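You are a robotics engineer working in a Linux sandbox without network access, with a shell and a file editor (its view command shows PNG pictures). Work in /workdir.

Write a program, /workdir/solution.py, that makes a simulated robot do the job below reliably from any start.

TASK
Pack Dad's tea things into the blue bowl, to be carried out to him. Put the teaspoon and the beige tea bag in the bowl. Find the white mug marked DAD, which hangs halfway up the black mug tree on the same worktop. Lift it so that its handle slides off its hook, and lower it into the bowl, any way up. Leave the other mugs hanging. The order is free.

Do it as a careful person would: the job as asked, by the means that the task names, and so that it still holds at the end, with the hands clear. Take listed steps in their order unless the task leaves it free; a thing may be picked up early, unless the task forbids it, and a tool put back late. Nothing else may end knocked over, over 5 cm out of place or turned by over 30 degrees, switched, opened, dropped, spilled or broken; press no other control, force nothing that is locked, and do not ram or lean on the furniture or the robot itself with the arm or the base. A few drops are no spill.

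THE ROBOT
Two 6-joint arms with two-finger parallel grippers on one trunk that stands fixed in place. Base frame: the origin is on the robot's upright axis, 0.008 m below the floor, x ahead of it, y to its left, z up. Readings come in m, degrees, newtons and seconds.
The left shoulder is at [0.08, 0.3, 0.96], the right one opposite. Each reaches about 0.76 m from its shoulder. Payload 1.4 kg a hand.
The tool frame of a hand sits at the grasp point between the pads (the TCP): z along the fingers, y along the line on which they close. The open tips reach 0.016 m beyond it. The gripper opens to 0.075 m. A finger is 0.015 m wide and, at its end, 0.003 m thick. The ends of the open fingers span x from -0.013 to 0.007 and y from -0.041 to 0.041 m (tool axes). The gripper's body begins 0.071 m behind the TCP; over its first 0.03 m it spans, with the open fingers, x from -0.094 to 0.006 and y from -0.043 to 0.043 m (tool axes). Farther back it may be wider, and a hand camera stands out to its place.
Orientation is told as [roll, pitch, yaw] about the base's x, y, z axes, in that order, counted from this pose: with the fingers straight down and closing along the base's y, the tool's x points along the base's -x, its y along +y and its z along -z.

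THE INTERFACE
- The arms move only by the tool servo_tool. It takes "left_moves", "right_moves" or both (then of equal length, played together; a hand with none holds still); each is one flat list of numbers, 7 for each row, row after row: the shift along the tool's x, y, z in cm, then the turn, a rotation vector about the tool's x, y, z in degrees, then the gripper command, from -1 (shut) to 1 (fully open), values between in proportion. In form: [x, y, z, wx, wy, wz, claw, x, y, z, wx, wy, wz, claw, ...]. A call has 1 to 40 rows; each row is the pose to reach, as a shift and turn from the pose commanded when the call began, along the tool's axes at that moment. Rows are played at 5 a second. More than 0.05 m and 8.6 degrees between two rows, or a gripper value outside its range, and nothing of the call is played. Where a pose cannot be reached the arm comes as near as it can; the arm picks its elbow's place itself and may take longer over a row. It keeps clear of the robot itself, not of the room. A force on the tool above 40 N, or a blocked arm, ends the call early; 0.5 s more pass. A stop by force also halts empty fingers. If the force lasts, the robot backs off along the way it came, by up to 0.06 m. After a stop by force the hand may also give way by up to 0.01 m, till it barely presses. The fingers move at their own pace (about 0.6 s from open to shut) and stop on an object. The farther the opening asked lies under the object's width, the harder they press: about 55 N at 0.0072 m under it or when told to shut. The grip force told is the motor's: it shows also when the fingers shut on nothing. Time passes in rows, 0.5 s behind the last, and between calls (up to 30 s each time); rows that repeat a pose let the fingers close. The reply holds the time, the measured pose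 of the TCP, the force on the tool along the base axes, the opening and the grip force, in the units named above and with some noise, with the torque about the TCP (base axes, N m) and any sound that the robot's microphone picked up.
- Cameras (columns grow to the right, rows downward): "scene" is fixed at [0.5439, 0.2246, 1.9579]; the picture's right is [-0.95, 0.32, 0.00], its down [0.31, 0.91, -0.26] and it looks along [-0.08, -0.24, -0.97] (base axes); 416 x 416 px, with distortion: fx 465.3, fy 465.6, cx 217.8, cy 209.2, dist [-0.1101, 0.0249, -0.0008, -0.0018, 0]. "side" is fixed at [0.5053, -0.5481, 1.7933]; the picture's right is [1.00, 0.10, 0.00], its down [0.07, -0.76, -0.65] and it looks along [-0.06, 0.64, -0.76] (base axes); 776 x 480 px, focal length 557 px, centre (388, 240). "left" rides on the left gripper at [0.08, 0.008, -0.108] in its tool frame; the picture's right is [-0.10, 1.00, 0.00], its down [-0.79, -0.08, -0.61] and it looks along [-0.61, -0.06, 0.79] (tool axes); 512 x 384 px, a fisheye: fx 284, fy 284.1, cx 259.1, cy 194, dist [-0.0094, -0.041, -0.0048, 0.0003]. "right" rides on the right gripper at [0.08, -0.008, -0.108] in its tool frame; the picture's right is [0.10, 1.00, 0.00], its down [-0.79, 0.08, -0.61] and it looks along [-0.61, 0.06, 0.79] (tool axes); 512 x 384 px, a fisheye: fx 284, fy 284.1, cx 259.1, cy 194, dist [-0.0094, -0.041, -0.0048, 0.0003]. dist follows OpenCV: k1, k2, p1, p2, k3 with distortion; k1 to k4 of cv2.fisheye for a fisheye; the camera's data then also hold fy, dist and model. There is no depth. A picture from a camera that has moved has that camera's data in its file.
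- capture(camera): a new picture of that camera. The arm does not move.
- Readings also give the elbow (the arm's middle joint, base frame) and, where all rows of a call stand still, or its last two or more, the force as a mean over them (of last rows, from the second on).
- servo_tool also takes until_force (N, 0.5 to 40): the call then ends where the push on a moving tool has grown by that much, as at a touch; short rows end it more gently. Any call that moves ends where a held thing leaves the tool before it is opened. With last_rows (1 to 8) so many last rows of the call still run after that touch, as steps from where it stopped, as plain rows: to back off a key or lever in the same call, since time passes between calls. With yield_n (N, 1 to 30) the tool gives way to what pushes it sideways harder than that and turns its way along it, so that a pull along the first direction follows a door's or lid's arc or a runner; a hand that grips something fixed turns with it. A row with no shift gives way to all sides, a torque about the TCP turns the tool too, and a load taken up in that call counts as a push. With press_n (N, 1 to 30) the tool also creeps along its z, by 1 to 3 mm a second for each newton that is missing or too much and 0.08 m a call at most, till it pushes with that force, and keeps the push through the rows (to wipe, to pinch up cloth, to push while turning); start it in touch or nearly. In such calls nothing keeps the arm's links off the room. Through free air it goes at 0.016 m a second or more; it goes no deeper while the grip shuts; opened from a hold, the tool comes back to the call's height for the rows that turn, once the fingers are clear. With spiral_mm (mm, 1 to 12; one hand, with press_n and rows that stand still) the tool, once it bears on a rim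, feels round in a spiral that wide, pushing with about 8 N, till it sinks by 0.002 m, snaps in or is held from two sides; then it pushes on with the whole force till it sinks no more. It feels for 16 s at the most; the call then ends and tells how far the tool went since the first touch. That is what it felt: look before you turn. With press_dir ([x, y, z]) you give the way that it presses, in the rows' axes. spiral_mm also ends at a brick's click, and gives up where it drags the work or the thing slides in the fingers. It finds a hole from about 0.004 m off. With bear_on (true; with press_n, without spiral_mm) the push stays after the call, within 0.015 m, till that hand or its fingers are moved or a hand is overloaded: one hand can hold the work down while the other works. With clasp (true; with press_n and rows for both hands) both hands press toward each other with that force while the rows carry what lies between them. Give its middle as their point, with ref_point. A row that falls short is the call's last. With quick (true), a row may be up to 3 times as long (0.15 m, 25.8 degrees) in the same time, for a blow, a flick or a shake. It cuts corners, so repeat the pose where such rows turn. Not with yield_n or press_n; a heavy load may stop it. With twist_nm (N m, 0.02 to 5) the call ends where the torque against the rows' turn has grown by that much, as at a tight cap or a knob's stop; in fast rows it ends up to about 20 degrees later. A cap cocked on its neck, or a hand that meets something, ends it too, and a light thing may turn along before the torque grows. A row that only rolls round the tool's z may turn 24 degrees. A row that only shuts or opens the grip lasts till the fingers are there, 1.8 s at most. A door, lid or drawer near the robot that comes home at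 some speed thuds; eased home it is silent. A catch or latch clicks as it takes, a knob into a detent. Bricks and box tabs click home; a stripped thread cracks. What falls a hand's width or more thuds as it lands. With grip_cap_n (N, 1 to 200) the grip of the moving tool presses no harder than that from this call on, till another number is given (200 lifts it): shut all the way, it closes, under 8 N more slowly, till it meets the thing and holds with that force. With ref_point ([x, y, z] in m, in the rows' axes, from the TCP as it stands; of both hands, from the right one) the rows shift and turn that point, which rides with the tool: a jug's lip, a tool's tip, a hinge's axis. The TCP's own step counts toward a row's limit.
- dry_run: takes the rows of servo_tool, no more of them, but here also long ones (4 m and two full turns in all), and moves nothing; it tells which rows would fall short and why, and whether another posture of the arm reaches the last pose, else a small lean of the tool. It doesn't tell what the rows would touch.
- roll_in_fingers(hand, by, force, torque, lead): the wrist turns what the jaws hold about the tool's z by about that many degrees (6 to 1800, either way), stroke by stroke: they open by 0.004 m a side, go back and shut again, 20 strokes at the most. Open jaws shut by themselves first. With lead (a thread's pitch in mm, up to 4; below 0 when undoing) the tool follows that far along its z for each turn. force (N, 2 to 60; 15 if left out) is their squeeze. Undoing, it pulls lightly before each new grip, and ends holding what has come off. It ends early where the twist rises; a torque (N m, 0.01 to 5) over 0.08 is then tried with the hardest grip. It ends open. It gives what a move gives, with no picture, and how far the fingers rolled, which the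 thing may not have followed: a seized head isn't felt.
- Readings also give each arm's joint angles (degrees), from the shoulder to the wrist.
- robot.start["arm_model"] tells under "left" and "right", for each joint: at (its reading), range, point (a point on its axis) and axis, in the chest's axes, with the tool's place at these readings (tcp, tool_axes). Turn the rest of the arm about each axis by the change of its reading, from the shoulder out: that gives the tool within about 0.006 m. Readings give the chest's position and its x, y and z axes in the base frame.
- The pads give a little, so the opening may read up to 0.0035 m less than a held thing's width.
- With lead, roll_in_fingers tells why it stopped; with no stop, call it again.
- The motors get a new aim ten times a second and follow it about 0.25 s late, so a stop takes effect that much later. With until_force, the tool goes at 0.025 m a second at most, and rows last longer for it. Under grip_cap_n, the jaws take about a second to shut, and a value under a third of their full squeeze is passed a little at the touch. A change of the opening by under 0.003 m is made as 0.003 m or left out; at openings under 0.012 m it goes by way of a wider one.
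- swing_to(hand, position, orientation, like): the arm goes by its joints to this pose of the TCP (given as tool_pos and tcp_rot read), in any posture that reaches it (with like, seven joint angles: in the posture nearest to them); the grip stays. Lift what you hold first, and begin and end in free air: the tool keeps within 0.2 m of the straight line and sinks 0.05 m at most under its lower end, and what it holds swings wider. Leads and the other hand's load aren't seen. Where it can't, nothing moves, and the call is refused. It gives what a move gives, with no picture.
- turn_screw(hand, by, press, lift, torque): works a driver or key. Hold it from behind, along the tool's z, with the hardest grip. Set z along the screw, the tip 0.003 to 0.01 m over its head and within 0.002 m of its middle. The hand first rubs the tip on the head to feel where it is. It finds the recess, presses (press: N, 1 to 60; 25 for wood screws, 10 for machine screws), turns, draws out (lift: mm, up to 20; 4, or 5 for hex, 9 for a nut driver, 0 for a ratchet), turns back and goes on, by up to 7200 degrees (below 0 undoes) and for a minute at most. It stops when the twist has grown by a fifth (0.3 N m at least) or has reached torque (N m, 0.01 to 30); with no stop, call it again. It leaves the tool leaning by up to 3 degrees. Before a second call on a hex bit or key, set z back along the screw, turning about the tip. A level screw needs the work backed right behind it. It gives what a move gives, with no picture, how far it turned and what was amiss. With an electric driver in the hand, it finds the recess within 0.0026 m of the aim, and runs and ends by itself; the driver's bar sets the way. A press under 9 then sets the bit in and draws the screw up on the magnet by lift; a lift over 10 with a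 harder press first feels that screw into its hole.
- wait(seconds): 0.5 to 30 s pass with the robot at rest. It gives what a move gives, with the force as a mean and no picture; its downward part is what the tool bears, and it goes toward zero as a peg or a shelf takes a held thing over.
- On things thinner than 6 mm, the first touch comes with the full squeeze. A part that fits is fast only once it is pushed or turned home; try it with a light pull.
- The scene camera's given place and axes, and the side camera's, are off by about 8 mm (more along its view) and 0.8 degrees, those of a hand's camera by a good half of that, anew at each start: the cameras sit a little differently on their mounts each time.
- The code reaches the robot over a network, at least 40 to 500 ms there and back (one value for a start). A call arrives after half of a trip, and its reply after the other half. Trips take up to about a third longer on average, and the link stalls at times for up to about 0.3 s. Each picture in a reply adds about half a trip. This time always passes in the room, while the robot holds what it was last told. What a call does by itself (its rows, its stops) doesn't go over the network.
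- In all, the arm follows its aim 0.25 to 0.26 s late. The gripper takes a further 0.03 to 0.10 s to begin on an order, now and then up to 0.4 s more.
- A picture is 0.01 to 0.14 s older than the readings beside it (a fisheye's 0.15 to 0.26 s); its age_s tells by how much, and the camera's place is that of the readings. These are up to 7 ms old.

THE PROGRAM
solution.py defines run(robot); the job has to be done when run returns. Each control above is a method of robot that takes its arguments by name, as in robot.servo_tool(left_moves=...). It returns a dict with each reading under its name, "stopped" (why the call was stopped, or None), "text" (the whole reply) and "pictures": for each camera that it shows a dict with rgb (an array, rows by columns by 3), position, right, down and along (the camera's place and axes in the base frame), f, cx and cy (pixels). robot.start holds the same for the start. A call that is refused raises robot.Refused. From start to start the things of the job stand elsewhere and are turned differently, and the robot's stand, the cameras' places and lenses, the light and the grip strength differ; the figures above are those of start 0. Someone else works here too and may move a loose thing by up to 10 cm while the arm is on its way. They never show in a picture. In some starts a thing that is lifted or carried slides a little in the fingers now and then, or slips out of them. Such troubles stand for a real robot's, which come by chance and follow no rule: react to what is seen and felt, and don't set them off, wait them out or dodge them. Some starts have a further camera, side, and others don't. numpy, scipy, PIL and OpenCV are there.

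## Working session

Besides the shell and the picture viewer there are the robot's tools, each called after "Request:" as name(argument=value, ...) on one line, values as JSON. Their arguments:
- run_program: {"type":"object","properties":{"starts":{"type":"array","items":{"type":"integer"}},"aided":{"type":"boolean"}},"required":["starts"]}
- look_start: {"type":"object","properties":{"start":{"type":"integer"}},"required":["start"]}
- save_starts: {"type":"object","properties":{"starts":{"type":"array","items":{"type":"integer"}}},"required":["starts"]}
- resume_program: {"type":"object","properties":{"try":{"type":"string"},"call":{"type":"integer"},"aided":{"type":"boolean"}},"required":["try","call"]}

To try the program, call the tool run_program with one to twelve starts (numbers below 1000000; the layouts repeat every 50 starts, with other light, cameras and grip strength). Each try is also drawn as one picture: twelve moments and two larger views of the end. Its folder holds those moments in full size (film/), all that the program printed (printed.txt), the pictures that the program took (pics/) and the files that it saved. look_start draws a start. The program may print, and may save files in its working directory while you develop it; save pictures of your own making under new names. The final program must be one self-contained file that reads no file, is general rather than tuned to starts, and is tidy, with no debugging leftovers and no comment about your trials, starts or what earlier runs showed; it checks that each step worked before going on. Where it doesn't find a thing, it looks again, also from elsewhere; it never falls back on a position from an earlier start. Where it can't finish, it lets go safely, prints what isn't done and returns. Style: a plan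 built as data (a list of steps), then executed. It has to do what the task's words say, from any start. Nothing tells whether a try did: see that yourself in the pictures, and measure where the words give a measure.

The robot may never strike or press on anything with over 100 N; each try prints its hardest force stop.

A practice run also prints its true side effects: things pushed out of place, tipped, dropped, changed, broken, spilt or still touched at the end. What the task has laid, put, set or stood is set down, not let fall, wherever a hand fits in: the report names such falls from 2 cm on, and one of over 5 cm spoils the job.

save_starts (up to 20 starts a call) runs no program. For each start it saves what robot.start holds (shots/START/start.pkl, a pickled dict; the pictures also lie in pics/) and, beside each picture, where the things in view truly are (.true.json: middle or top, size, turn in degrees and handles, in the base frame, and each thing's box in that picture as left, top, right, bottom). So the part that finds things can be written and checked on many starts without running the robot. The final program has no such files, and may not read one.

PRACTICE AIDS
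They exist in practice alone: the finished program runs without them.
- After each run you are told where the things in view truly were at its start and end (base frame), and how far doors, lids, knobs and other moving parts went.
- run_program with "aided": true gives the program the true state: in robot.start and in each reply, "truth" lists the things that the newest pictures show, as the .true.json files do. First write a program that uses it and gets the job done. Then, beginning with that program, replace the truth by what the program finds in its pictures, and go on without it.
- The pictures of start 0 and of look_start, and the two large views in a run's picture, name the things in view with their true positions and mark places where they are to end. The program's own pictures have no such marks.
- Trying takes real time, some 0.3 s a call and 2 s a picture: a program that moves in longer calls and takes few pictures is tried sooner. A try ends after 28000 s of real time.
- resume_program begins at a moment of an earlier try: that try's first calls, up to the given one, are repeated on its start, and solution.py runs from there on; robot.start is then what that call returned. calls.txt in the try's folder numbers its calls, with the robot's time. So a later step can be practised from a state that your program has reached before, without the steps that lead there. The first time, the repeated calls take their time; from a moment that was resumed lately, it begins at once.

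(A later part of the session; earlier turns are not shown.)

Request:
run_program(starts=[1,2,10,17,22,38,43,7], aided=true)

```text
start 1: the program ran to its end; ended at 275 s after 140 calls; force stops 0; side effects: none; picture: runs/015_start1/film.png
truly, at the start (base frame, m): teaspoon middle [0.499, -0.119, 0.919], turned 111.0 degrees; cereal bowl middle [0.531, 0.07, 0.947], turned 76.0 degrees; tea bag middle [0.6, 0.222, 0.919], turned 119.0 degrees; mug middle [0.668, 0.215, 1.107], turned 169.0 degrees; microwave stop button middle [0.676, -0.413, 0.963], slid to -0.0 (shut 0.0, open 0.002); microwave start button middle [0.68, -0.456, 0.963], slid to -0.0 (shut 0.0, open 0.002); microwave door middle [0.675, -0.194, 1.06], turned to 0.0 degrees (shut 0.0, open 100.0); microwave time dial middle [0.669, -0.435, 1.064], turned to 0.0 degrees (shut 0.0, open 330.0); mug middle [0.713, 0.274, 0.992], turned 114.0 degrees; mug middle [0.7, 0.135, 0.992], turned -126.0 degrees
truly, at the end (base frame, m): teaspoon middle [0.509, 0.087, 0.957], turned -17.0 degrees; cereal bowl middle [0.532, 0.071, 0.947], turned 75.0 degrees; tea bag middle [0.518, 0.078, 0.933], turned 160.0 degrees; mug middle [0.533, 0.06, 0.99], turned 177.0 degrees; microwave door middle [0.675, -0.194, 1.06], turned to 0.0 degrees (shut 0.0, open 100.0)
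truly, parts that move: microwave stop button slides from 0 (shut) to 2 (open) mm: -0 at the start, -0 to -0 on the way, -0 at the end; microwave start button slides from 0 (shut) to 2 (open) mm: -0 at the start, -0 to -0 on the way, -0 at the end; microwave door turns from 0 (shut) to 100 (open) degrees: 0 at the start, 0 to 0 on the way, 0 at the end; microwave time dial turns from 0 (shut) to 330 (open) degrees: 0 at the start, 0 to 0 on the way, 0 at the end; microwave turntable turns from 0 (shut) to 90 (open) degrees: 0 at the start, 0 to 0 on the way, 0 at the end; pan cupboard door turns from 0 (shut) to 108 (open) degrees: 0 at the start, 0 to 0 on the way, 0 at the end
c59 Trying to put the teaspoon in the bowl: the teaspoon is not in the fingers
c115 Trying to lower the mug marked DAD into the bowl: the bowl has moved
gap-1 bag:l t50 l0 s0 w47 chg0.52 gap0 gap-1 oon:r t35 l-0 s30 w7 chg0.26 dad[0.66 0.35] mug:l t91 l-0 s0 w10 gap19 chg0.86

start 2: the program ran to its end; ended at 252 s after 120 calls; force stops 0; side effects: none; picture: runs/015_start2/film.png
truly, at the start (base frame, m): teaspoon middle [0.54, -0.278, 0.912], turned 104.0 degrees; cereal bowl middle [0.547, -0.117, 0.939], turned 86.0 degrees; tea bag middle [0.562, 0.04, 0.912], turned -153.0 degrees; mug middle [0.68, 0.022, 1.1], turned 164.0 degrees; microwave door middle [0.65, -0.423, 1.052], turned to 0.0 degrees (shut 0.0, open 100.0); pan cupboard door middle [0.497, -0.222, 0.508], turned to 0.0 degrees (shut 0.0, open 108.0); mug middle [0.705, -0.061, 0.985], turned -131.0 degrees; microwave stop button middle [0.63, -0.64, 0.956], slid to -0.0 (shut 0.0, open 0.002); mug middle [0.731, 0.077, 0.985], turned 109.0 degrees
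truly, at the end (base frame, m): teaspoon middle [0.541, -0.099, 0.949], turned -76.0 degrees; cereal bowl middle [0.547, -0.117, 0.939], turned 86.0 degrees; tea bag middle [0.547, -0.115, 0.919], turned -165.0 degrees; mug middle [0.561, -0.114, 1.009], turned 168.0 degrees; microwave door middle [0.65, -0.423, 1.052], turned to 0.0 degrees (shut 0.0, open 100.0)
truly, parts that move: microwave door turns from 0 (shut) to 100 (open) degrees: 0 at the start, 0 to 0 on the way, 0 at the end; pan cupboard door turns from 0 (shut) to 108 (open) degrees: 0 at the start, 0 to 0 on the way, 0 at the end; microwave stop button slides from 0 (shut) to 2 (open) mm: -0 at the start, -0 to -0 on the way, -0 at the end; microwave turntable turns from 0 (shut) to 90 (open) degrees: 0 at the start, 0 to 0 on the way, 0 at the end; microwave time dial turns from 0 (shut) to 330 (open) degrees: 0 at the start, 0 to 0 on the way, 0 at the end; microwave start button slides from 0 (shut) to 2 (open) mm: -0 at the start, -0 to -0 on the way, -0 at the end
gap1 bag:r t40 l0 s5 w44 chg0.88 gap2 oon:r t25 l-0 s30 w21 chg0.56 dad[0.61 0.  ] mug:r t100 l0 s0 w10 gap20 chg0.85

start 10: the program ran to its end; ended at 323 s after 169 calls; force stops 0; side effects: none; picture: runs/015_start10/film.png
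truly, at the start (base frame, m): teaspoon middle [0.639, -0.123, 0.913], turned 144.0 degrees; cereal bowl middle [0.545, 0.086, 0.94], turned -87.0 degrees; tea bag middle [0.57, 0.233, 0.913], turned -22.0 degrees; mug middle [0.671, 0.213, 1.101], turned 168.0 degrees; microwave stop button middle [0.661, -0.412, 0.957], slid to -0.0 (shut 0.0, open 0.002); microwave start button middle [0.663, -0.456, 0.957], slid to -0.0 (shut 0.0, open 0.002); microwave door middle [0.667, -0.194, 1.053], turned to 0.0 degrees (shut 0.0, open 100.0); microwave time dial middle [0.653, -0.434, 1.058], turned to 0.0 degrees (shut 0.0, open 330.0); mug middle [0.719, 0.271, 0.986], turned 113.0 degrees; mug middle [0.701, 0.132, 0.986], turned -127.0 degrees; mug tree middle [0.75, 0.196, 1.117], turned -87.0 degrees
truly, at the end (base frame, m): teaspoon middle [0.602, -0.14, 0.913], turned 162.0 degrees; cereal bowl middle [0.545, 0.086, 0.94], turned -87.0 degrees; tea bag middle [0.545, 0.086, 0.92], turned -45.0 degrees; mug middle [0.536, 0.088, 0.975], turned 172.0 degrees; microwave door middle [0.667, -0.194, 1.053], turned to -0.0 degrees (shut 0.0, open 100.0); microwave time dial middle [0.653, -0.434, 1.058], turned to 0.0 degrees (shut 0.0, open 330.0)
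truly, parts that move: microwave stop button slides from 0 (shut) to 2 (open) mm: -0 at the start, -0 to -0 on the way, -0 at the end; microwave start button slides from 0 (shut) to 2 (open) mm: -0 at the start, -0 to -0 on the way, -0 at the end; microwave door turns from 0 (shut) to 100 (open) degrees: 0 at the start, 0 to 0 on the way, -0 at the end; microwave time dial turns from 0 (shut) to 330 (open) degrees: 0 at the start, 0 to 0 on the way, 0 at the end; microwave turntable turns from 0 (shut) to 90 (open) degrees: 0 at the start, 0 to 0 on the way, 0 at the end; pan cupboard door turns from 0 (shut) to 108 (open) degrees: 0 at the start, 0 to 0 on the way, 0 at the end
c46 Trying to put the teaspoon in the bowl: the teaspoon lies otherwise than the grip was planned for
c76 Trying to put the teaspoon in the bowl: the bowl has moved
c84 Trying to put the teaspoon in the bowl: the bowl has moved
c93 Trying to put the teaspoon in the bowl: the bowl has moved
c101 Trying to put the teaspoon in the bowl: the bowl has moved
c109 Trying to put the teaspoon in the bowl: the bowl has moved
c169 Not done: put the teaspoon in the bowl
gap-1 bag:l t35 l0 s0 w44 chg0.44 gap-2 oon:r t35 l0 s15 w6 gap-6 dad[0.81 0.  ] mug:l t90 l-0 s0 w10 gap1 chg0.92

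start 17: the program ran to its end; ended at 302 s after 156 calls; force stops 0; side effects: none; picture: runs/015_start17/film.png
truly, at the start (base frame, m): teaspoon middle [0.594, -0.027, 0.922], turned 107.0 degrees; cereal bowl middle [0.524, 0.143, 0.949], turned -88.0 degrees; tea bag middle [0.46, 0.275, 0.922], turned 65.0 degrees; mug middle [0.651, 0.269, 1.11], turned 167.0 degrees; microwave stop button middle [0.635, -0.365, 0.966], slid to -0.0 (shut 0.0, open 0.002); microwave start button middle [0.637, -0.409, 0.966], slid to -0.0 (shut 0.0, open 0.002); microwave time dial middle [0.627, -0.387, 1.067], turned to 0.0 degrees (shut 0.0, open 330.0); mug middle [0.68, 0.187, 0.995], turned -128.0 degrees; microwave door middle [0.643, -0.147, 1.062], turned to 0.0 degrees (shut 0.0, open 100.0); mug middle [0.699, 0.325, 0.995], turned 112.0 degrees; mug tree middle [0.729, 0.251, 1.126], turned -88.0 degrees
truly, at the end (base frame, m): teaspoon middle [0.543, 0.123, 0.961], turned 104.0 degrees; cereal bowl middle [0.524, 0.143, 0.949], turned -88.0 degrees; tea bag middle [0.524, 0.141, 0.929], turned 74.0 degrees; mug middle [0.504, 0.137, 1.005], turned 178.0 degrees; microwave time dial middle [0.627, -0.387, 1.067], turned to 0.0 degrees (shut 0.0, open 330.0); microwave door middle [0.643, -0.147, 1.062], turned to -0.0 degrees (shut 0.0, open 100.0); microwave stop button middle [0.635, -0.365, 0.966], slid to -0.0 (shut 0.0, open 0.002); mug middle [0.68, 0.187, 0.995], turned -128.0 degrees; microwave start button middle [0.637, -0.409, 0.966], slid to -0.0 (shut 0.0, open 0.002)
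truly, parts that move: microwave stop button slides from 0 (shut) to 2 (open) mm: -0 at the start, -0 to -0 on the way, -0 at the end; microwave start button slides from 0 (shut) to 2 (open) mm: -0 at the start, -0 to -0 on the way, -0 at the end; microwave time dial turns from 0 (shut) to 330 (open) degrees: 0 at the start, 0 to 0 on the way, 0 at the end; microwave door turns from 0 (shut) to 100 (open) degrees: 0 at the start, 0 to 0 on the way, -0 at the end; microwave turntable turns from 0 (shut) to 90 (open) degrees: 0 at the start, 0 to 0 on the way, 0 at the end; pan cupboard door turns from 0 (shut) to 108 (open) degrees: 0 at the start, 0 to 0 on the way, 0 at the end
c60 Trying to put the teaspoon in the bowl: stopped in row 9 (left hand): the held thing left the tool; the commanded pose is now the measured one
c83 Trying to put the teaspoon in the bowl: stopped in row 7 (left hand): the held thing left the tool; the commanded pose is now the measured one
gap-2 bag:l t15 l0 s0 w46 chg0.49 gap-0 oon:l t41 l8 s15 w21 gap-2 gap-0 oon:l t25 l-0 s0 w21 chg0.38 dad[0.57 0.  ] mug:l t90 l0 s0 w10 gap16 chg0.94

start 22: the program ran to its end; ended at 275 s after 134 calls; force stops 0; side effects: none; picture: runs/015_start22/film.png
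truly, at the start (base frame, m): teaspoon middle [0.649, -0.1, 0.923], turned 111.0 degrees; cereal bowl middle [0.642, 0.08, 0.95], turned -89.0 degrees; tea bag middle [0.567, 0.209, 0.923], turned -116.0 degrees; mug middle [0.773, 0.203, 1.11], turned 166.0 degrees; microwave stop button middle [0.686, -0.391, 0.966], slid to -0.0 (shut 0.0, open 0.002); microwave start button middle [0.686, -0.435, 0.966], slid to -0.0 (shut 0.0, open 0.002); microwave time dial middle [0.677, -0.413, 1.068], turned to 0.0 degrees (shut 0.0, open 330.0); microwave door middle [0.699, -0.173, 1.063], turned to 0.0 degrees (shut 0.0, open 100.0); bakeware cupboard door middle [0.548, -0.498, 0.518], turned to 0.0 degrees (shut 0.0, open 108.0); mug middle [0.822, 0.258, 0.995], turned 111.0 degrees
truly, at the end (base frame, m): teaspoon middle [0.653, 0.064, 0.96], turned 112.0 degrees; cereal bowl middle [0.642, 0.08, 0.95], turned -89.0 degrees; tea bag middle [0.643, 0.079, 0.929], turned -86.0 degrees; mug middle [0.623, 0.096, 0.994], turned -146.0 degrees; microwave door middle [0.699, -0.173, 1.063], turned to 0.0 degrees (shut 0.0, open 100.0); microwave time dial middle [0.677, -0.413, 1.068], turned to 0.0 degrees (shut 0.0, open 330.0)
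truly, parts that move: microwave stop button slides from 0 (shut) to 2 (open) mm: -0 at the start, -0 to -0 on the way, -0 at the end; microwave start button slides from 0 (shut) to 2 (open) mm: -0 at the start, -0 to -0 on the way, -0 at the end; microwave time dial turns from 0 (shut) to 330 (open) degrees: 0 at the start, 0 to 0 on the way, 0 at the end; microwave door turns from 0 (shut) to 100 (open) degrees: 0 at the start, 0 to 0 on the way, 0 at the end; bakeware cupboard door turns from 0 (shut) to 108 (open) degrees: 0 at the start, 0 to 0 on the way, 0 at the end; microwave turntable turns from 0 (shut) to 90 (open) degrees: 0 at the start, 0 to 0 on the way, 0 at the end; pan cupboard door turns from 0 (shut) to 108 (open) degrees: 0 at the start, 0 to 0 on the way, 0 at the end
c45 Trying to put the teaspoon in the bowl: the teaspoon lies otherwise than the grip was planned for
c67 Trying to put the teaspoon in the bowl: found no clear way for the arm
c70 Trying to put the teaspoon in the bowl: found no clear way for the arm
c110 Trying to lower the mug marked DAD into the bowl: the bowl has moved
gap-1 bag:l t25 l0 s0 w47 chg0.47 gap-1 oon:l t40 l0 s30 w21 chg0.43 dad[0.77 0.  ] mug:l t92 l-0 s0 w10 gap7 chg0.92

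start 38: the program ran to its end; ended at 288 s after 117 calls; force stops 0; side effects: none; picture: runs/015_start38/film.png
truly, at the start (base frame, m): teaspoon middle [0.662, -0.147, 0.919], turned 103.0 degrees; cereal bowl middle [0.558, 0.002, 0.946], turned -41.0 degrees; tea bag middle [0.405, 0.115, 0.919], turned -74.0 degrees; mug middle [0.552, 0.181, 1.107], turned -146.0 degrees; mug middle [0.543, 0.255, 0.992], turned 159.0 degrees; mug tree middle [0.618, 0.226, 1.123], turned -41.0 degrees; mug middle [0.631, 0.147, 0.992], turned -81.0 degrees; mug middle [0.633, 0.306, 1.107], turned 79.0 degrees; pan cupboard door middle [0.535, -0.11, 0.515], turned to 0.0 degrees (shut 0.0, open 108.0)
truly, at the end (base frame, m): teaspoon middle [0.546, 0.03, 0.959], turned -33.0 degrees; cereal bowl middle [0.557, 0.002, 0.946], turned -40.0 degrees; tea bag middle [0.557, 0.002, 0.926], turned -105.0 degrees; mug middle [0.539, -0.038, 0.994], turned -78.0 degrees; mug middle [0.543, 0.255, 0.992], turned 159.0 degrees; mug middle [0.633, 0.306, 1.107], turned 79.0 degrees; mug tree middle [0.618, 0.226, 1.123], turned -41.0 degrees; mug middle [0.631, 0.147, 0.992], turned -81.0 degrees; mug middle [0.694, 0.198, 1.192], turned -21.0 degrees
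truly, parts that move: pan cupboard door turns from 0 (shut) to 108 (open) degrees: 0 at the start, 0 to 0 on the way, 0 at the end; microwave door turns from 0 (shut) to 100 (open) degrees: 0 at the start, 0 to 0 on the way, 0 at the end; microwave turntable turns from 0 (shut) to 90 (open) degrees: 0 at the start, 0 to 0 on the way, 0 at the end; microwave stop button slides from 0 (shut) to 2 (open) mm: -0 at the start, -0 to -0 on the way, -0 at the end; microwave time dial turns from 0 (shut) to 330 (open) degrees: 0 at the start, 0 to 0 on the way, 0 at the end; microwave start button slides from 0 (shut) to 2 (open) mm: -0 at the start, -0 to -0 on the way, -0 at the end
gap-1 bag:l t15 l-0 s0 w44 chg0.59 gap-6 oon:r t50 l-4 s45 w21 chg0.39 dad[0.81 0.  ] mug:r t91 l1 s0 w10 gap23 chg0.93

start 43: the program ran to its end; ended at 479 s after 191 calls; force stops 0; side effects: tea bag was dropped, not set down; tea bag was let fall 9 cm into its place; picture: runs/015_start43/film.png
truly, at the start (base frame, m): teaspoon middle [0.686, -0.173, 0.919], turned -141.0 degrees; cereal bowl middle [0.579, -0.02, 0.946], turned -45.0 degrees; tea bag middle [0.496, 0.069, 0.919], turned -143.0 degrees; mug middle [0.587, 0.159, 1.107], turned -150.0 degrees; mug middle [0.584, 0.234, 0.992], turned 155.0 degrees; mug tree middle [0.657, 0.199, 1.123], turned -45.0 degrees; mug middle [0.664, 0.119, 0.992], turned -85.0 degrees; mug middle [0.678, 0.277, 1.107], turned 75.0 degrees
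truly, at the end (base frame, m): teaspoon middle [0.599, 0.013, 0.963], turned -123.0 degrees; cereal bowl middle [0.579, -0.02, 0.946], turned -46.0 degrees; tea bag middle [0.58, -0.02, 0.926], turned -179.0 degrees; mug middle [0.549, -0.038, 1.013], turned 148.0 degrees; mug middle [0.584, 0.234, 0.992], turned 155.0 degrees; mug middle [0.678, 0.277, 1.107], turned 75.0 degrees; mug tree middle [0.657, 0.199, 1.123], turned -45.0 degrees; mug middle [0.664, 0.119, 0.992], turned -85.0 degrees
truly, parts that move: microwave door turns from 0 (shut) to 100 (open) degrees: 0 at the start, 0 to 0 on the way, 0 at the end; microwave turntable turns from 0 (shut) to 90 (open) degrees: 0 at the start, 0 to 0 on the way, 0 at the end; microwave time dial turns from 0 (shut) to 330 (open) degrees: 0 at the start, 0 to 0 on the way, 0 at the end; microwave stop button slides from 0 (shut) to 2 (open) mm: -0 at the start, -0 to -0 on the way, -0 at the end; microwave start button slides from 0 (shut) to 2 (open) mm: -0 at the start, -0 to -0 on the way, -0 at the end; pan cupboard door turns from 0 (shut) to 108 (open) degrees: 0 at the start, 0 to 0 on the way, 0 at the end
c30 Trying to put the tea bag in the bowl: stopped in row 15 (left hand): the held thing left the tool; the commanded pose is now the measured one
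c39 Trying to put the tea bag in the bowl: the tea bag does not show in the bowl
c53 Trying to put the tea bag in the bowl: the tea bag is not to be seen
c71 Trying to put the tea bag in the bowl: the tea bag is not to be seen
c86 Trying to put the tea bag in the bowl: the tea bag is not to be seen
c102 Trying to put the tea bag in the bowl: the tea bag is not to be seen
c191 Not done: put the tea bag in the bowl
gap-2 bag:l t34 l-0 s0 w47 chg0.63 gap-3 oon:r t45 l0 s0 w21 chg0.28 dad[0.85 0.36] mug:r t91 l1 s0 w10 gap25 chg0.91

start 7: the program ran to its end; ended at 224 s after 121 calls; force stops 0; side effects: none; picture: runs/015_start7/film.png
truly, at the start (base frame, m): teaspoon middle [0.599, -0.217, 0.91], turned 152.0 degrees; cereal bowl middle [0.552, -0.061, 0.937], turned -89.0 degrees; tea bag middle [0.6, 0.072, 0.91], turned -95.0 degrees; mug middle [0.681, 0.063, 1.097], turned 166.0 degrees; microwave door middle [0.668, -0.389, 1.05], turned to 0.0 degrees (shut 0.0, open 100.0); mug middle [0.73, 0.119, 0.982], turned 111.0 degrees; microwave stop button middle [0.656, -0.607, 0.953], slid to -0.0 (shut 0.0, open 0.002); pan cupboard door middle [0.508, -0.194, 0.505], turned to 0.0 degrees (shut 0.0, open 108.0); microwave start button middle [0.657, -0.651, 0.953], slid to -0.0 (shut 0.0, open 0.002); microwave time dial middle [0.648, -0.629, 1.055], turned to 0.0 degrees (shut 0.0, open 330.0); mug middle [0.709, -0.019, 0.982], turned -129.0 degrees; mug tree middle [0.759, 0.044, 1.113], turned -89.0 degrees
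truly, at the end (base frame, m): teaspoon middle [0.592, -0.067, 0.954], turned -139.0 degrees; cereal bowl middle [0.552, -0.061, 0.937], turned -88.0 degrees; tea bag middle [0.553, -0.06, 0.917], turned -120.0 degrees; mug middle [0.543, -0.076, 0.993], turned 156.0 degrees; microwave door middle [0.668, -0.389, 1.05], turned to 0.0 degrees (shut 0.0, open 100.0)
truly, parts that move: microwave door turns from 0 (shut) to 100 (open) degrees: 0 at the start, 0 to 0 on the way, 0 at the end; microwave stop button slides from 0 (shut) to 2 (open) mm: -0 at the start, -0 to -0 on the way, -0 at the end; pan cupboard door turns from 0 (shut) to 108 (open) degrees: 0 at the start, 0 to 0 on the way, 0 at the end; microwave start button slides from 0 (shut) to 2 (open) mm: -0 at the start, -0 to -0 on the way, -0 at the end; microwave time dial turns from 0 (shut) to 330 (open) degrees: 0 at the start, 0 to 0 on the way, 0 at the end; microwave turntable turns from 0 (shut) to 90 (open) degrees: 0 at the start, 0 to 0 on the way, 0 at the end
gap-0 bag:l t45 l0 s5 w45 chg0.41 gap-2 oon:r t25 l-0 s15 w21 chg0.35 dad[0.78 0.3 ] mug:l t90 l0 s0 w10 gap4 chg0.92
```

```bash
cd /workdir && wc -l src/* && cat mk && cat src/h_job.py
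```

```text
  124 src/a_geometry.py
  161 src/b_shapes.py
   75 src/c_kinematics.py
  143 src/d_vision.py
  241 src/e_world.py
  232 src/f_planning.py
  112 src/g_arm.py
  379 src/h_job.py
   84 src/z_debug.py
 1551 total
#!/bin/bash
cd /workdir; if [ "$1" = final ]; then cat src/[a-y]_*.py > solution.py; else cat src/[a-z]_*.py > solution.py; fi; python3 -m py_compile solution.py && rm -rf __pycache__
# ----------------------------------------------------------------------------------- the job

LOOSE, HELD, PACKED = "loose", "held", "packed"
FOLLOWED = {"teaspoon": [LOOSE, HELD], "mug": [LOOSE, HELD, PACKED]}     # when a thing's outline shows well
PUSH = {"tea bag": 0.004, "teaspoon": 0.008}
WEIGHT = {"tea bag": 0.0, "teaspoon": 0.0, "mug": 3.0}
GRIP_FORCE = {"tea bag": 6, "teaspoon": 30, "mug": 200}
HELD_WIDTH = {"tea bag": (0.042, 0.066), "teaspoon": (0.0025, 0.043), "mug": (0.004, 0.022)}
MUG_AT_REST = [np.eye(4), along(Z, MUG_HEIGHT) @ about(X, 180),
               *(along(Z, 0.0393) @ about(X, 88.4) @ about(Z, roll) @ shift(-MUG_MIDDLE) for roll in (-29, -151))]
POSTURES = {"bowl": np.eye(4)[None], "room": about(Z, np.arange(-60, 61, 3)),
            "tea bag": about(Z, np.arange(0, 90, 15)), "teaspoon": about(Z, np.arange(0, 360, 6)),
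            "mug": np.vstack([about(Z, np.arange(0, 360, 12)) @ pose for pose in MUG_AT_REST])}
PARKED = np.array([-15.0, -40, 95, 75, 0, 0])
LETTERING = np.array([0, MUG_RADIUS, 0.043])


def strokes(image):
    """What is left of a picture without its broad shading."""
    return image - cv2.GaussianBlur(image, (0, 0), 5, sigmaY=0.1)


def likeness_to_dad(world, view, mug):
    """How well the side of a mug, unrolled, matches the word DAD; 0 where it cannot be read."""
    around, up = np.meshgrid(np.radians(np.arange(122, 58, -0.75)), np.arange(0.03, 0.057, 0.0005))
    points = place(mug, np.stack([0.0393 * np.cos(around), 0.0393 * np.sin(around), up], -1))
    eye = world.eye(view)
    probes = points[13:42:14, 18:67:12].reshape(-1, 3) + 0.003 * mug[:3, 1]
    ray = origin(eye) - probes.mean(0)
    pixel = length(ray) / view.focal[0]
    if (pixel > 0.0015 or unit(ray) @ mug[:3, 1] < 0.5 or not view.shows(place(inv(eye), probes)).all()
            or not world.in_sight(origin(eye), probes, [view.camera]).all()):
        return 0.0
    word = np.zeros((120, 300), np.uint8)
    cv2.putText(word, "DAD", (20, 95), cv2.FONT_HERSHEY_COMPLEX, 3, 255, 4)
    left, top, width, height = cv2.boundingRect(word)
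    patch = strokes(sample(view.image.mean(2), view.pixels(place(inv(eye), points))))
    best = 0.0
    for span in range(46, 60, 2):
        letters = cv2.resize(word[top:top + height, left:left + width], (span, 27), interpolation=cv2.INTER_AREA)
        letters = strokes(cv2.GaussianBlur(np.pad(letters, 5).astype(np.float32), (0, 0), pixel / 0.0007))
        best = max(best, cv2.matchTemplate(-patch, letters, cv2.TM_CCOEFF_NORMED).max())
    return best


def anywhere(poses):
    return np.ones(poses.shape[:-2])


class Job:
    def __init__(self, robot):
        self.robot = robot
        self.world = World(robot.start)
        self.arms = {side: Arm(robot, self.world, side) for side in SIDES}
        self.fixed_cameras = [camera for camera in ("scene", "side") if camera in robot.start["pictures"]]
        self.viewpoints = []                        # where the hands' cameras have searched from
        self.likeness = np.zeros(len(HOOKS))        # of each mug's lettering to DAD
        self.holds = {name: [] for name in SKIN}    # the grips tried so far
        self.contents = None                        # how the bowl's inside looked after the last packing
        self.arm = self.grip = self.gripped = None  # the arm at work, its grip and the pose that this is for
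        self.way_back = []                          # the poses by which the held thing came

    def state(self, name):
        bearer = self.world.bearer.get(name)
        return HELD if bearer in SIDES else PACKED if bearer == "bowl" else LOOSE

    # Looking

    def on_worktop(self, poses):
        """Whether a thing could lie at each pose."""
        points = origin(poses) * (1, 1, 0) + (self.world.height() + 0.012) * Z
        spot = place(inv(self.world.pose("room")), points)
        return (spot[..., 0] > 0) & (spot[..., 1] < 0) & (self.world.distance(points, [*SIDES, "worktop", *SKIN]) > 0.002)

    def search(self, view, name):
        world = self.world
        if name == "bowl":
            return world.search(view, name, POSTURES[name], origin(world.pose(name)), 0.15, anywhere)
        middle = origin(world.pose("room") @ shift((0.12, -0.33, 0)))
        return world.search(view, name, POSTURES[name], middle, 0.36, self.on_worktop)

    def picture(self, camera):
        return self.world.view(camera, self.robot.capture(camera=camera)["pictures"][camera])

    def study(self, view, wanted):
        """Bring the model up to date; tell whether the wanted thing shows (True), is gone (False) or neither."""
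        world = self.world
        results = {name: world.track(view, name) for name in world.things
                   if name in world.bearer and self.state(name) in FOLLOWED.get(name, [LOOSE])}
        if results["bowl"] is False or (wanted == "bowl" and not results["bowl"]):
            results["bowl"] = self.search(view, "bowl") or results["bowl"]
        if wanted in SKIN and self.state(wanted) == LOOSE and not results.get(wanted):
            results[wanted] = self.search(view, wanted) or results.get(wanted)
        if results["tree"] and len(world.hooks) == len(HOOKS):
            for i in HALFWAY_HOOKS:
                self.likeness[i] = max(self.likeness[i], likeness_to_dad(world, view, world.pose("tree") @ HOOKS[i]))
        return results.get(wanted)

    def look(self, camera, wanted=None):
        return self.study(self.picture(camera), wanted)

    def look_at(self, target, facing, wanted=None, sides=SIDES, margin=0.04):
        """Take a free hand's camera to a new place from which it sees the target, and look."""
        free = [side for side in sides if not self.world.borne_by(side)]
        options = {side: choose_viewpoint(self.world, side, target, unit(facing), self.viewpoints, margin) for side in free}
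        side = min(options, key=lambda s: options[s][1])
        if options[side][0] is None:
            return None
        self.arms[side].opening = FULL_OPENING
        self.viewpoints.append(origin(options[side][0] @ self.world.mount[side]))
        self.arms[side].travel(options[side][0])
        return self.look(side, wanted)

    def park(self, *sides):
        """Take hands back from the worktop, their cameras on the things."""
        for side in sides:
            tool = links(side, PARKED * (SIDES[side], 1, 1, 1, 1, 1))[-1]
            if apart(self.arms[side].tool(), tool)[0] > 0.03 and not self.world.borne_by(side):
                self.arms[side].travel(tool)

    def find_bowl(self):
        if not (any(self.look(camera, "bowl") for camera in [*self.fixed_cameras, *SIDES])
                or self.look_at(origin(self.world.pose("bowl")), Z, "bowl")):
            raise Setback("the bowl is not to be seen")

    def bowl_has_more(self):
        """Whether the bowl's inside, seen from above, has changed since it last did."""
        self.park(*SIDES)
        view = self.picture("scene")
        if not self.study(view, "bowl"):
            self.find_bowl()
        ticks = np.linspace(-0.06, 0.06, 49)
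        mouth = block(ticks, ticks, [BOWL_HEIGHT]).reshape(49, 49, 3)
        inside = sample(view.image, view.pixels(place(inv(self.world.eye(view)), mouth + origin(self.world.pose("bowl")))))
        inside = inside[length(mouth[..., :2]) < 0.06]
        inside /= np.percentile(inside, 85, axis=0)
        changed = self.contents is None or np.mean(np.abs(inside - self.contents).max(1) > 0.1) > 0.02
        if changed:
            self.contents = inside
        return changed

    # Actions

    def find_worktop(self, _):
        """Find the bowl, the worktop's corner and the mug tree from above."""
        world = self.world

        def around_bowl(poses):
            x, y = np.moveaxis(place(inv(poses), origin(world.pose("bowl"))[None])[..., 0, :2], -1, 0)
            return (x > 0.02) & (x < 0.3) & (y < -0.02) & (y > -0.5)

        for camera in self.fixed_cameras:
            view = self.picture(camera)
            if (world.search(view, "bowl", POSTURES["bowl"], 0.55 * X, 0.45, anywhere)
                    and world.search(view, "room", POSTURES["room"], origin(world.pose("bowl")), 0.45, around_bowl)):
                nook = world.pose("room") @ shift((0.31, -0.13, 0))
                if not world.search(view, "tree", [about(Z, heading(nook))], origin(nook), 0.12, anywhere):
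                    world.put("tree", nook, spread((0.025, 0.035, 0.0004), (0.3, 0.3, 2)))
                for name in ("tea bag", "teaspoon"):
                    self.search(view, name)
                return
        raise Setback("the bowl and the worktop are not to be seen")

    def survey(self, _):
        """Look at the worktop with both hands, which also shows the errors of their joints."""
        room = self.world.pose("room")
        for side in SIDES:
            self.park(side)
            self.look(side)
        seen = []
        for side in SIDES:
            seen.append(self.look_at(origin(room @ shift((0.16, -0.17, 0.08))), 0.5 * Z - room[:3, 0], "tree", [side], 0.07))
            self.park(side)
        if not any(seen):
            raise Setback("the mug tree is not to be seen")
        self.bowl_has_more()

    def read_mugs(self, name):
        """Read the mugs that hang halfway up the tree."""
        world = self.world
        if len(world.hooks) < len(HOOKS):
            return
        for hook in (*HALFWAY_HOOKS[:1] * 3, *HALFWAY_HOOKS[1:]):
            if self.likeness.max() < 0.55:
                mug = world.pose("tree") @ HOOKS[hook]
                self.look_at(place(mug, LETTERING)[0], mug[:3, 1])
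        if self.likeness.max() < 0.46:
            raise Setback("no mug marked DAD is to be seen")
        self.hook = world.hooks.pop(self.likeness.argmax())
        world.put(name, world.pose("tree") @ self.hook, spread(0.0015, (0.7, 0.7, 1.5)), "tree")

    def locate(self, name):
        """See the thing anew: first from above, then with the hands from ever other places."""
        world = self.world
        self.park(*SIDES)
        if any(self.look(camera, name) for camera in [*self.fixed_cameras, *SIDES]):
            return
        if self.holds[name] and self.bowl_has_more():
            world.put(name, world.pose("bowl") @ along(Z, 0.015), spread(0.01, 15), "bowl")
            return
        spots = [place(world.pose(name), MIDDLE[name])[0]] * 2 if name in world.bearer else []
        for spot in [*spots, *place(world.pose("room"), block([0.15], (-0.15, -0.45, -0.3, -0.05), [0]))]:
            if self.look_at(spot, Z, name):
                return
        raise Setback(f"the {name} is not to be seen")

    def aim_anew(self, name):
        """Look with the gripping hand, and carry the grip along with the thing."""
        if self.look(self.arm.side, name) is False:
            raise Setback(f"the {name} is no longer where it was")
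        pose, grip = self.world.pose(name), self.grip
        distance, angle = apart(self.gripped, pose)
        change, self.gripped = pose @ inv(self.gripped), pose
        self.grip = grip._replace(at=change @ grip.at, hover=change @ grip.hover, way_out=change @ grip.way_out)
        cost = crowding(self.world, self.arm.side, self.grip.at[None], grip.opening, (name, "worktop"))
        if distance > 0.015 or angle > 8 or not np.isfinite(cost):
            raise Setback(f"the {name} lies otherwise than the grip was planned for")

    def reach(self, name):
        """Choose a grip and bring the open fingers round the thing, looking on the way."""
        side, self.grip = choose_grip(self.world, name, self.holds[name])
        self.gripped = self.world.pose(name)
        self.park(*SIDES.keys() - {side})
        arm = self.arm = self.arms[side]
        arm.opening = self.grip.opening
        arm.travel(self.grip.hover, stop_short=0.06)
        self.aim_anew(name)
        arm.travel(self.grip.hover)
        self.aim_anew(name)
        if name == "mug":
            arm.glide(self.grip.at @ along(Z, -0.03), step=0.008, within=0.003)
            self.aim_anew(name)
            arm.glide(self.grip.at, step=0.006, within=0.002)
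        else:
            arm.glide(along(Z, 0.012) @ self.grip.at, step=0.008, within=0.003)
            self.aim_anew(name)
            arm.lower(self.grip.at, doubt=0.005, push=PUSH[name])

    def still_holds(self, name):
        low, high = HELD_WIDTH[name]
        return low < self.world.width[self.arm.side] < high

    def check_hold(self, name):
        if not self.still_holds(name):
            raise Setback(f"the {name} is not in the fingers")

    def take(self, name):
        """Shut the fingers and lift the thing free."""
        world, arm = self.world, self.arm
        self.holds[name].append(self.grip.hold)
        arm.jaws(0, GRIP_FORCE[name])
        self.check_hold(name)
        skew = apart(self.gripped, self.grip.at @ self.grip.hold)[1]     # which the jaws may not have taken out
        world.put(name, arm.tool() @ self.grip.hold, spread((0.003, 0.003 + skew / 2500, 0.003), (3, 3, 3 + skew / 2)), arm.side)
        self.way_back = [self.grip.at]
        arm.weight_at = place(self.grip.hold, MIDDLE[name])[0]
        arm.bear(WEIGHT[name])
        for pose in self.grip.way_out:
            arm.glide(pose, within=0.005)
            self.check_hold(name)
            if self.look(arm.side, "tree") is False and name == "mug":
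                raise Setback("the mug tree has moved")
            self.way_back.append(pose)

    def set_down(self, name):
        """Carry the thing to the bowl, lower it in and let go."""
        world, arm = self.world, self.arm
        self.find_bowl()
        for _ in range(4):
            goal, _ = choose_placing(world, arm.side, name, inv(arm.tool()) @ world.pose(name), world.width[arm.side])
            if goal is None:
                raise Setback(f"found no way to set the {name} down in the bowl")
            above = along(Z, OVER_RIM) @ goal
            distance, angle = apart(arm.tool(), above)
            if distance < 0.012 and angle < 12:
                break
            arm.travel(above)
            self.check_hold(name)
            world.loosen(name, spread(0.002, 2))
            if not self.look(arm.side, "bowl"):
                self.find_bowl()
        bowl = origin(world.pose("bowl"))
        arm.glide(above, within=0.003)
        arm.glide(along(Z, 0.025) @ goal, step=0.008, within=0.003)
        if self.look(arm.side, "bowl") is False or length(origin(world.pose("bowl")) - bowl) > 0.012:
            raise Setback("the bowl has moved")
        if name != "mug":
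            arm.glide(along(Z, 0.001) @ goal, step=0.005)
        elif arm.lower(goal, doubt=0.025) > 0.03:
            raise Setback("the mug does not go into the bowl")
        self.check_hold(name)
        self.let_go(name, "bowl")

    def let_go(self, name, bearer):
        self.arm.bear(0.0)
        self.world.put(name, self.world.pose(name), spread(0.008, 10), bearer)
        self.arm.jaws(min(self.world.width[self.arm.side] + SLACK, FULL_OPENING), GRIP_FORCE[name])
        self.arm.glide(choose_retreat(self.world, self.arm.side, 0.07))

    def put_back(self, name):
        """Leave the held thing where it was taken."""
        arm = self.arm
        if len(self.way_back) > len(self.grip.way_out):
            arm.travel(self.way_back[-1])
        for pose in self.way_back[:0:-1]:
            arm.glide(pose, within=0.005)
        arm.glide(along(Z, 0.012) @ self.way_back[0], step=0.008)
        arm.lower(self.way_back[0], doubt=0.01)
        self.let_go(name, "worktop")

    def confirm(self, name):
        """See from above that the thing has arrived."""
        if not self.bowl_has_more():
            self.world.forget(name)
            raise Setback(f"the {name} does not show in the bowl")

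    def withdraw(self, _):
        self.park(*SIDES)
        self.look("scene")

    def recover(self, name):
        """After a setback, find out what the hand holds and get it into free air."""
        world, arm = self.world, self.arm
        if arm is None:
            return
        if self.state(name) == HELD:
            arm.jaws(0, GRIP_FORCE[name])
            if not self.still_holds(name):
                world.forget(name)
                arm.weight = 0.0
            elif len(self.way_back) <= len(self.grip.way_out):
                self.put_back(name)
            else:
                arm.glide(choose_retreat(world, arm.side, 0.05))
                return
        arm.jaws(arm.opening or self.grip.opening)
        if world.distance(origin(arm.tool())[None], SIDES)[0] < 0.06:
            arm.glide(choose_retreat(world, arm.side, 0.06))


# Each action of a step is done if the step's thing is in the state beside it.
Step = namedtuple("Step", "goal thing actions")
PACKING = [(LOOSE, Job.locate), (LOOSE, Job.reach), (LOOSE, Job.take), (HELD, Job.set_down), (PACKED, Job.confirm)]
PLAN = [
    Step("find the bowl and the mug tree", None, [(LOOSE, Job.find_worktop), (LOOSE, Job.survey)]),
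    Step("put the tea bag in the bowl", "tea bag", PACKING),
    Step("put the teaspoon in the bowl", "teaspoon", PACKING),
    Step("lower the mug marked DAD into the bowl", "mug", [(LOOSE, Job.read_mugs), *PACKING]),
    Step("take the hands clear", None, [(LOOSE, Job.withdraw)]),
]
ATTEMPTS = 6


def succeeds(job, step, actions):
    try:
        for state, action in actions:
            if job.state(step.thing) == state:
                action(job, step.thing)
    except Setback as setback:
        print(f"Trying to {step.goal}: {setback}")
        return False
    return True


def carry_out(job, step):
    job.arm, job.viewpoints = None, []
    for _ in range(ATTEMPTS):
        if succeeds(job, step, step.actions):
            return True
        succeeds(job, step, [(job.state(step.thing), Job.recover)])
    succeeds(job, step, [(HELD, Job.put_back)])
    return False


def run(robot):
    job = Job(robot)
    undone = [step for step in PLAN[1:] if not carry_out(job, step)] if carry_out(job, PLAN[0]) else PLAN
    for step in undone:
        print(f"Not done: {step.goal}")
```

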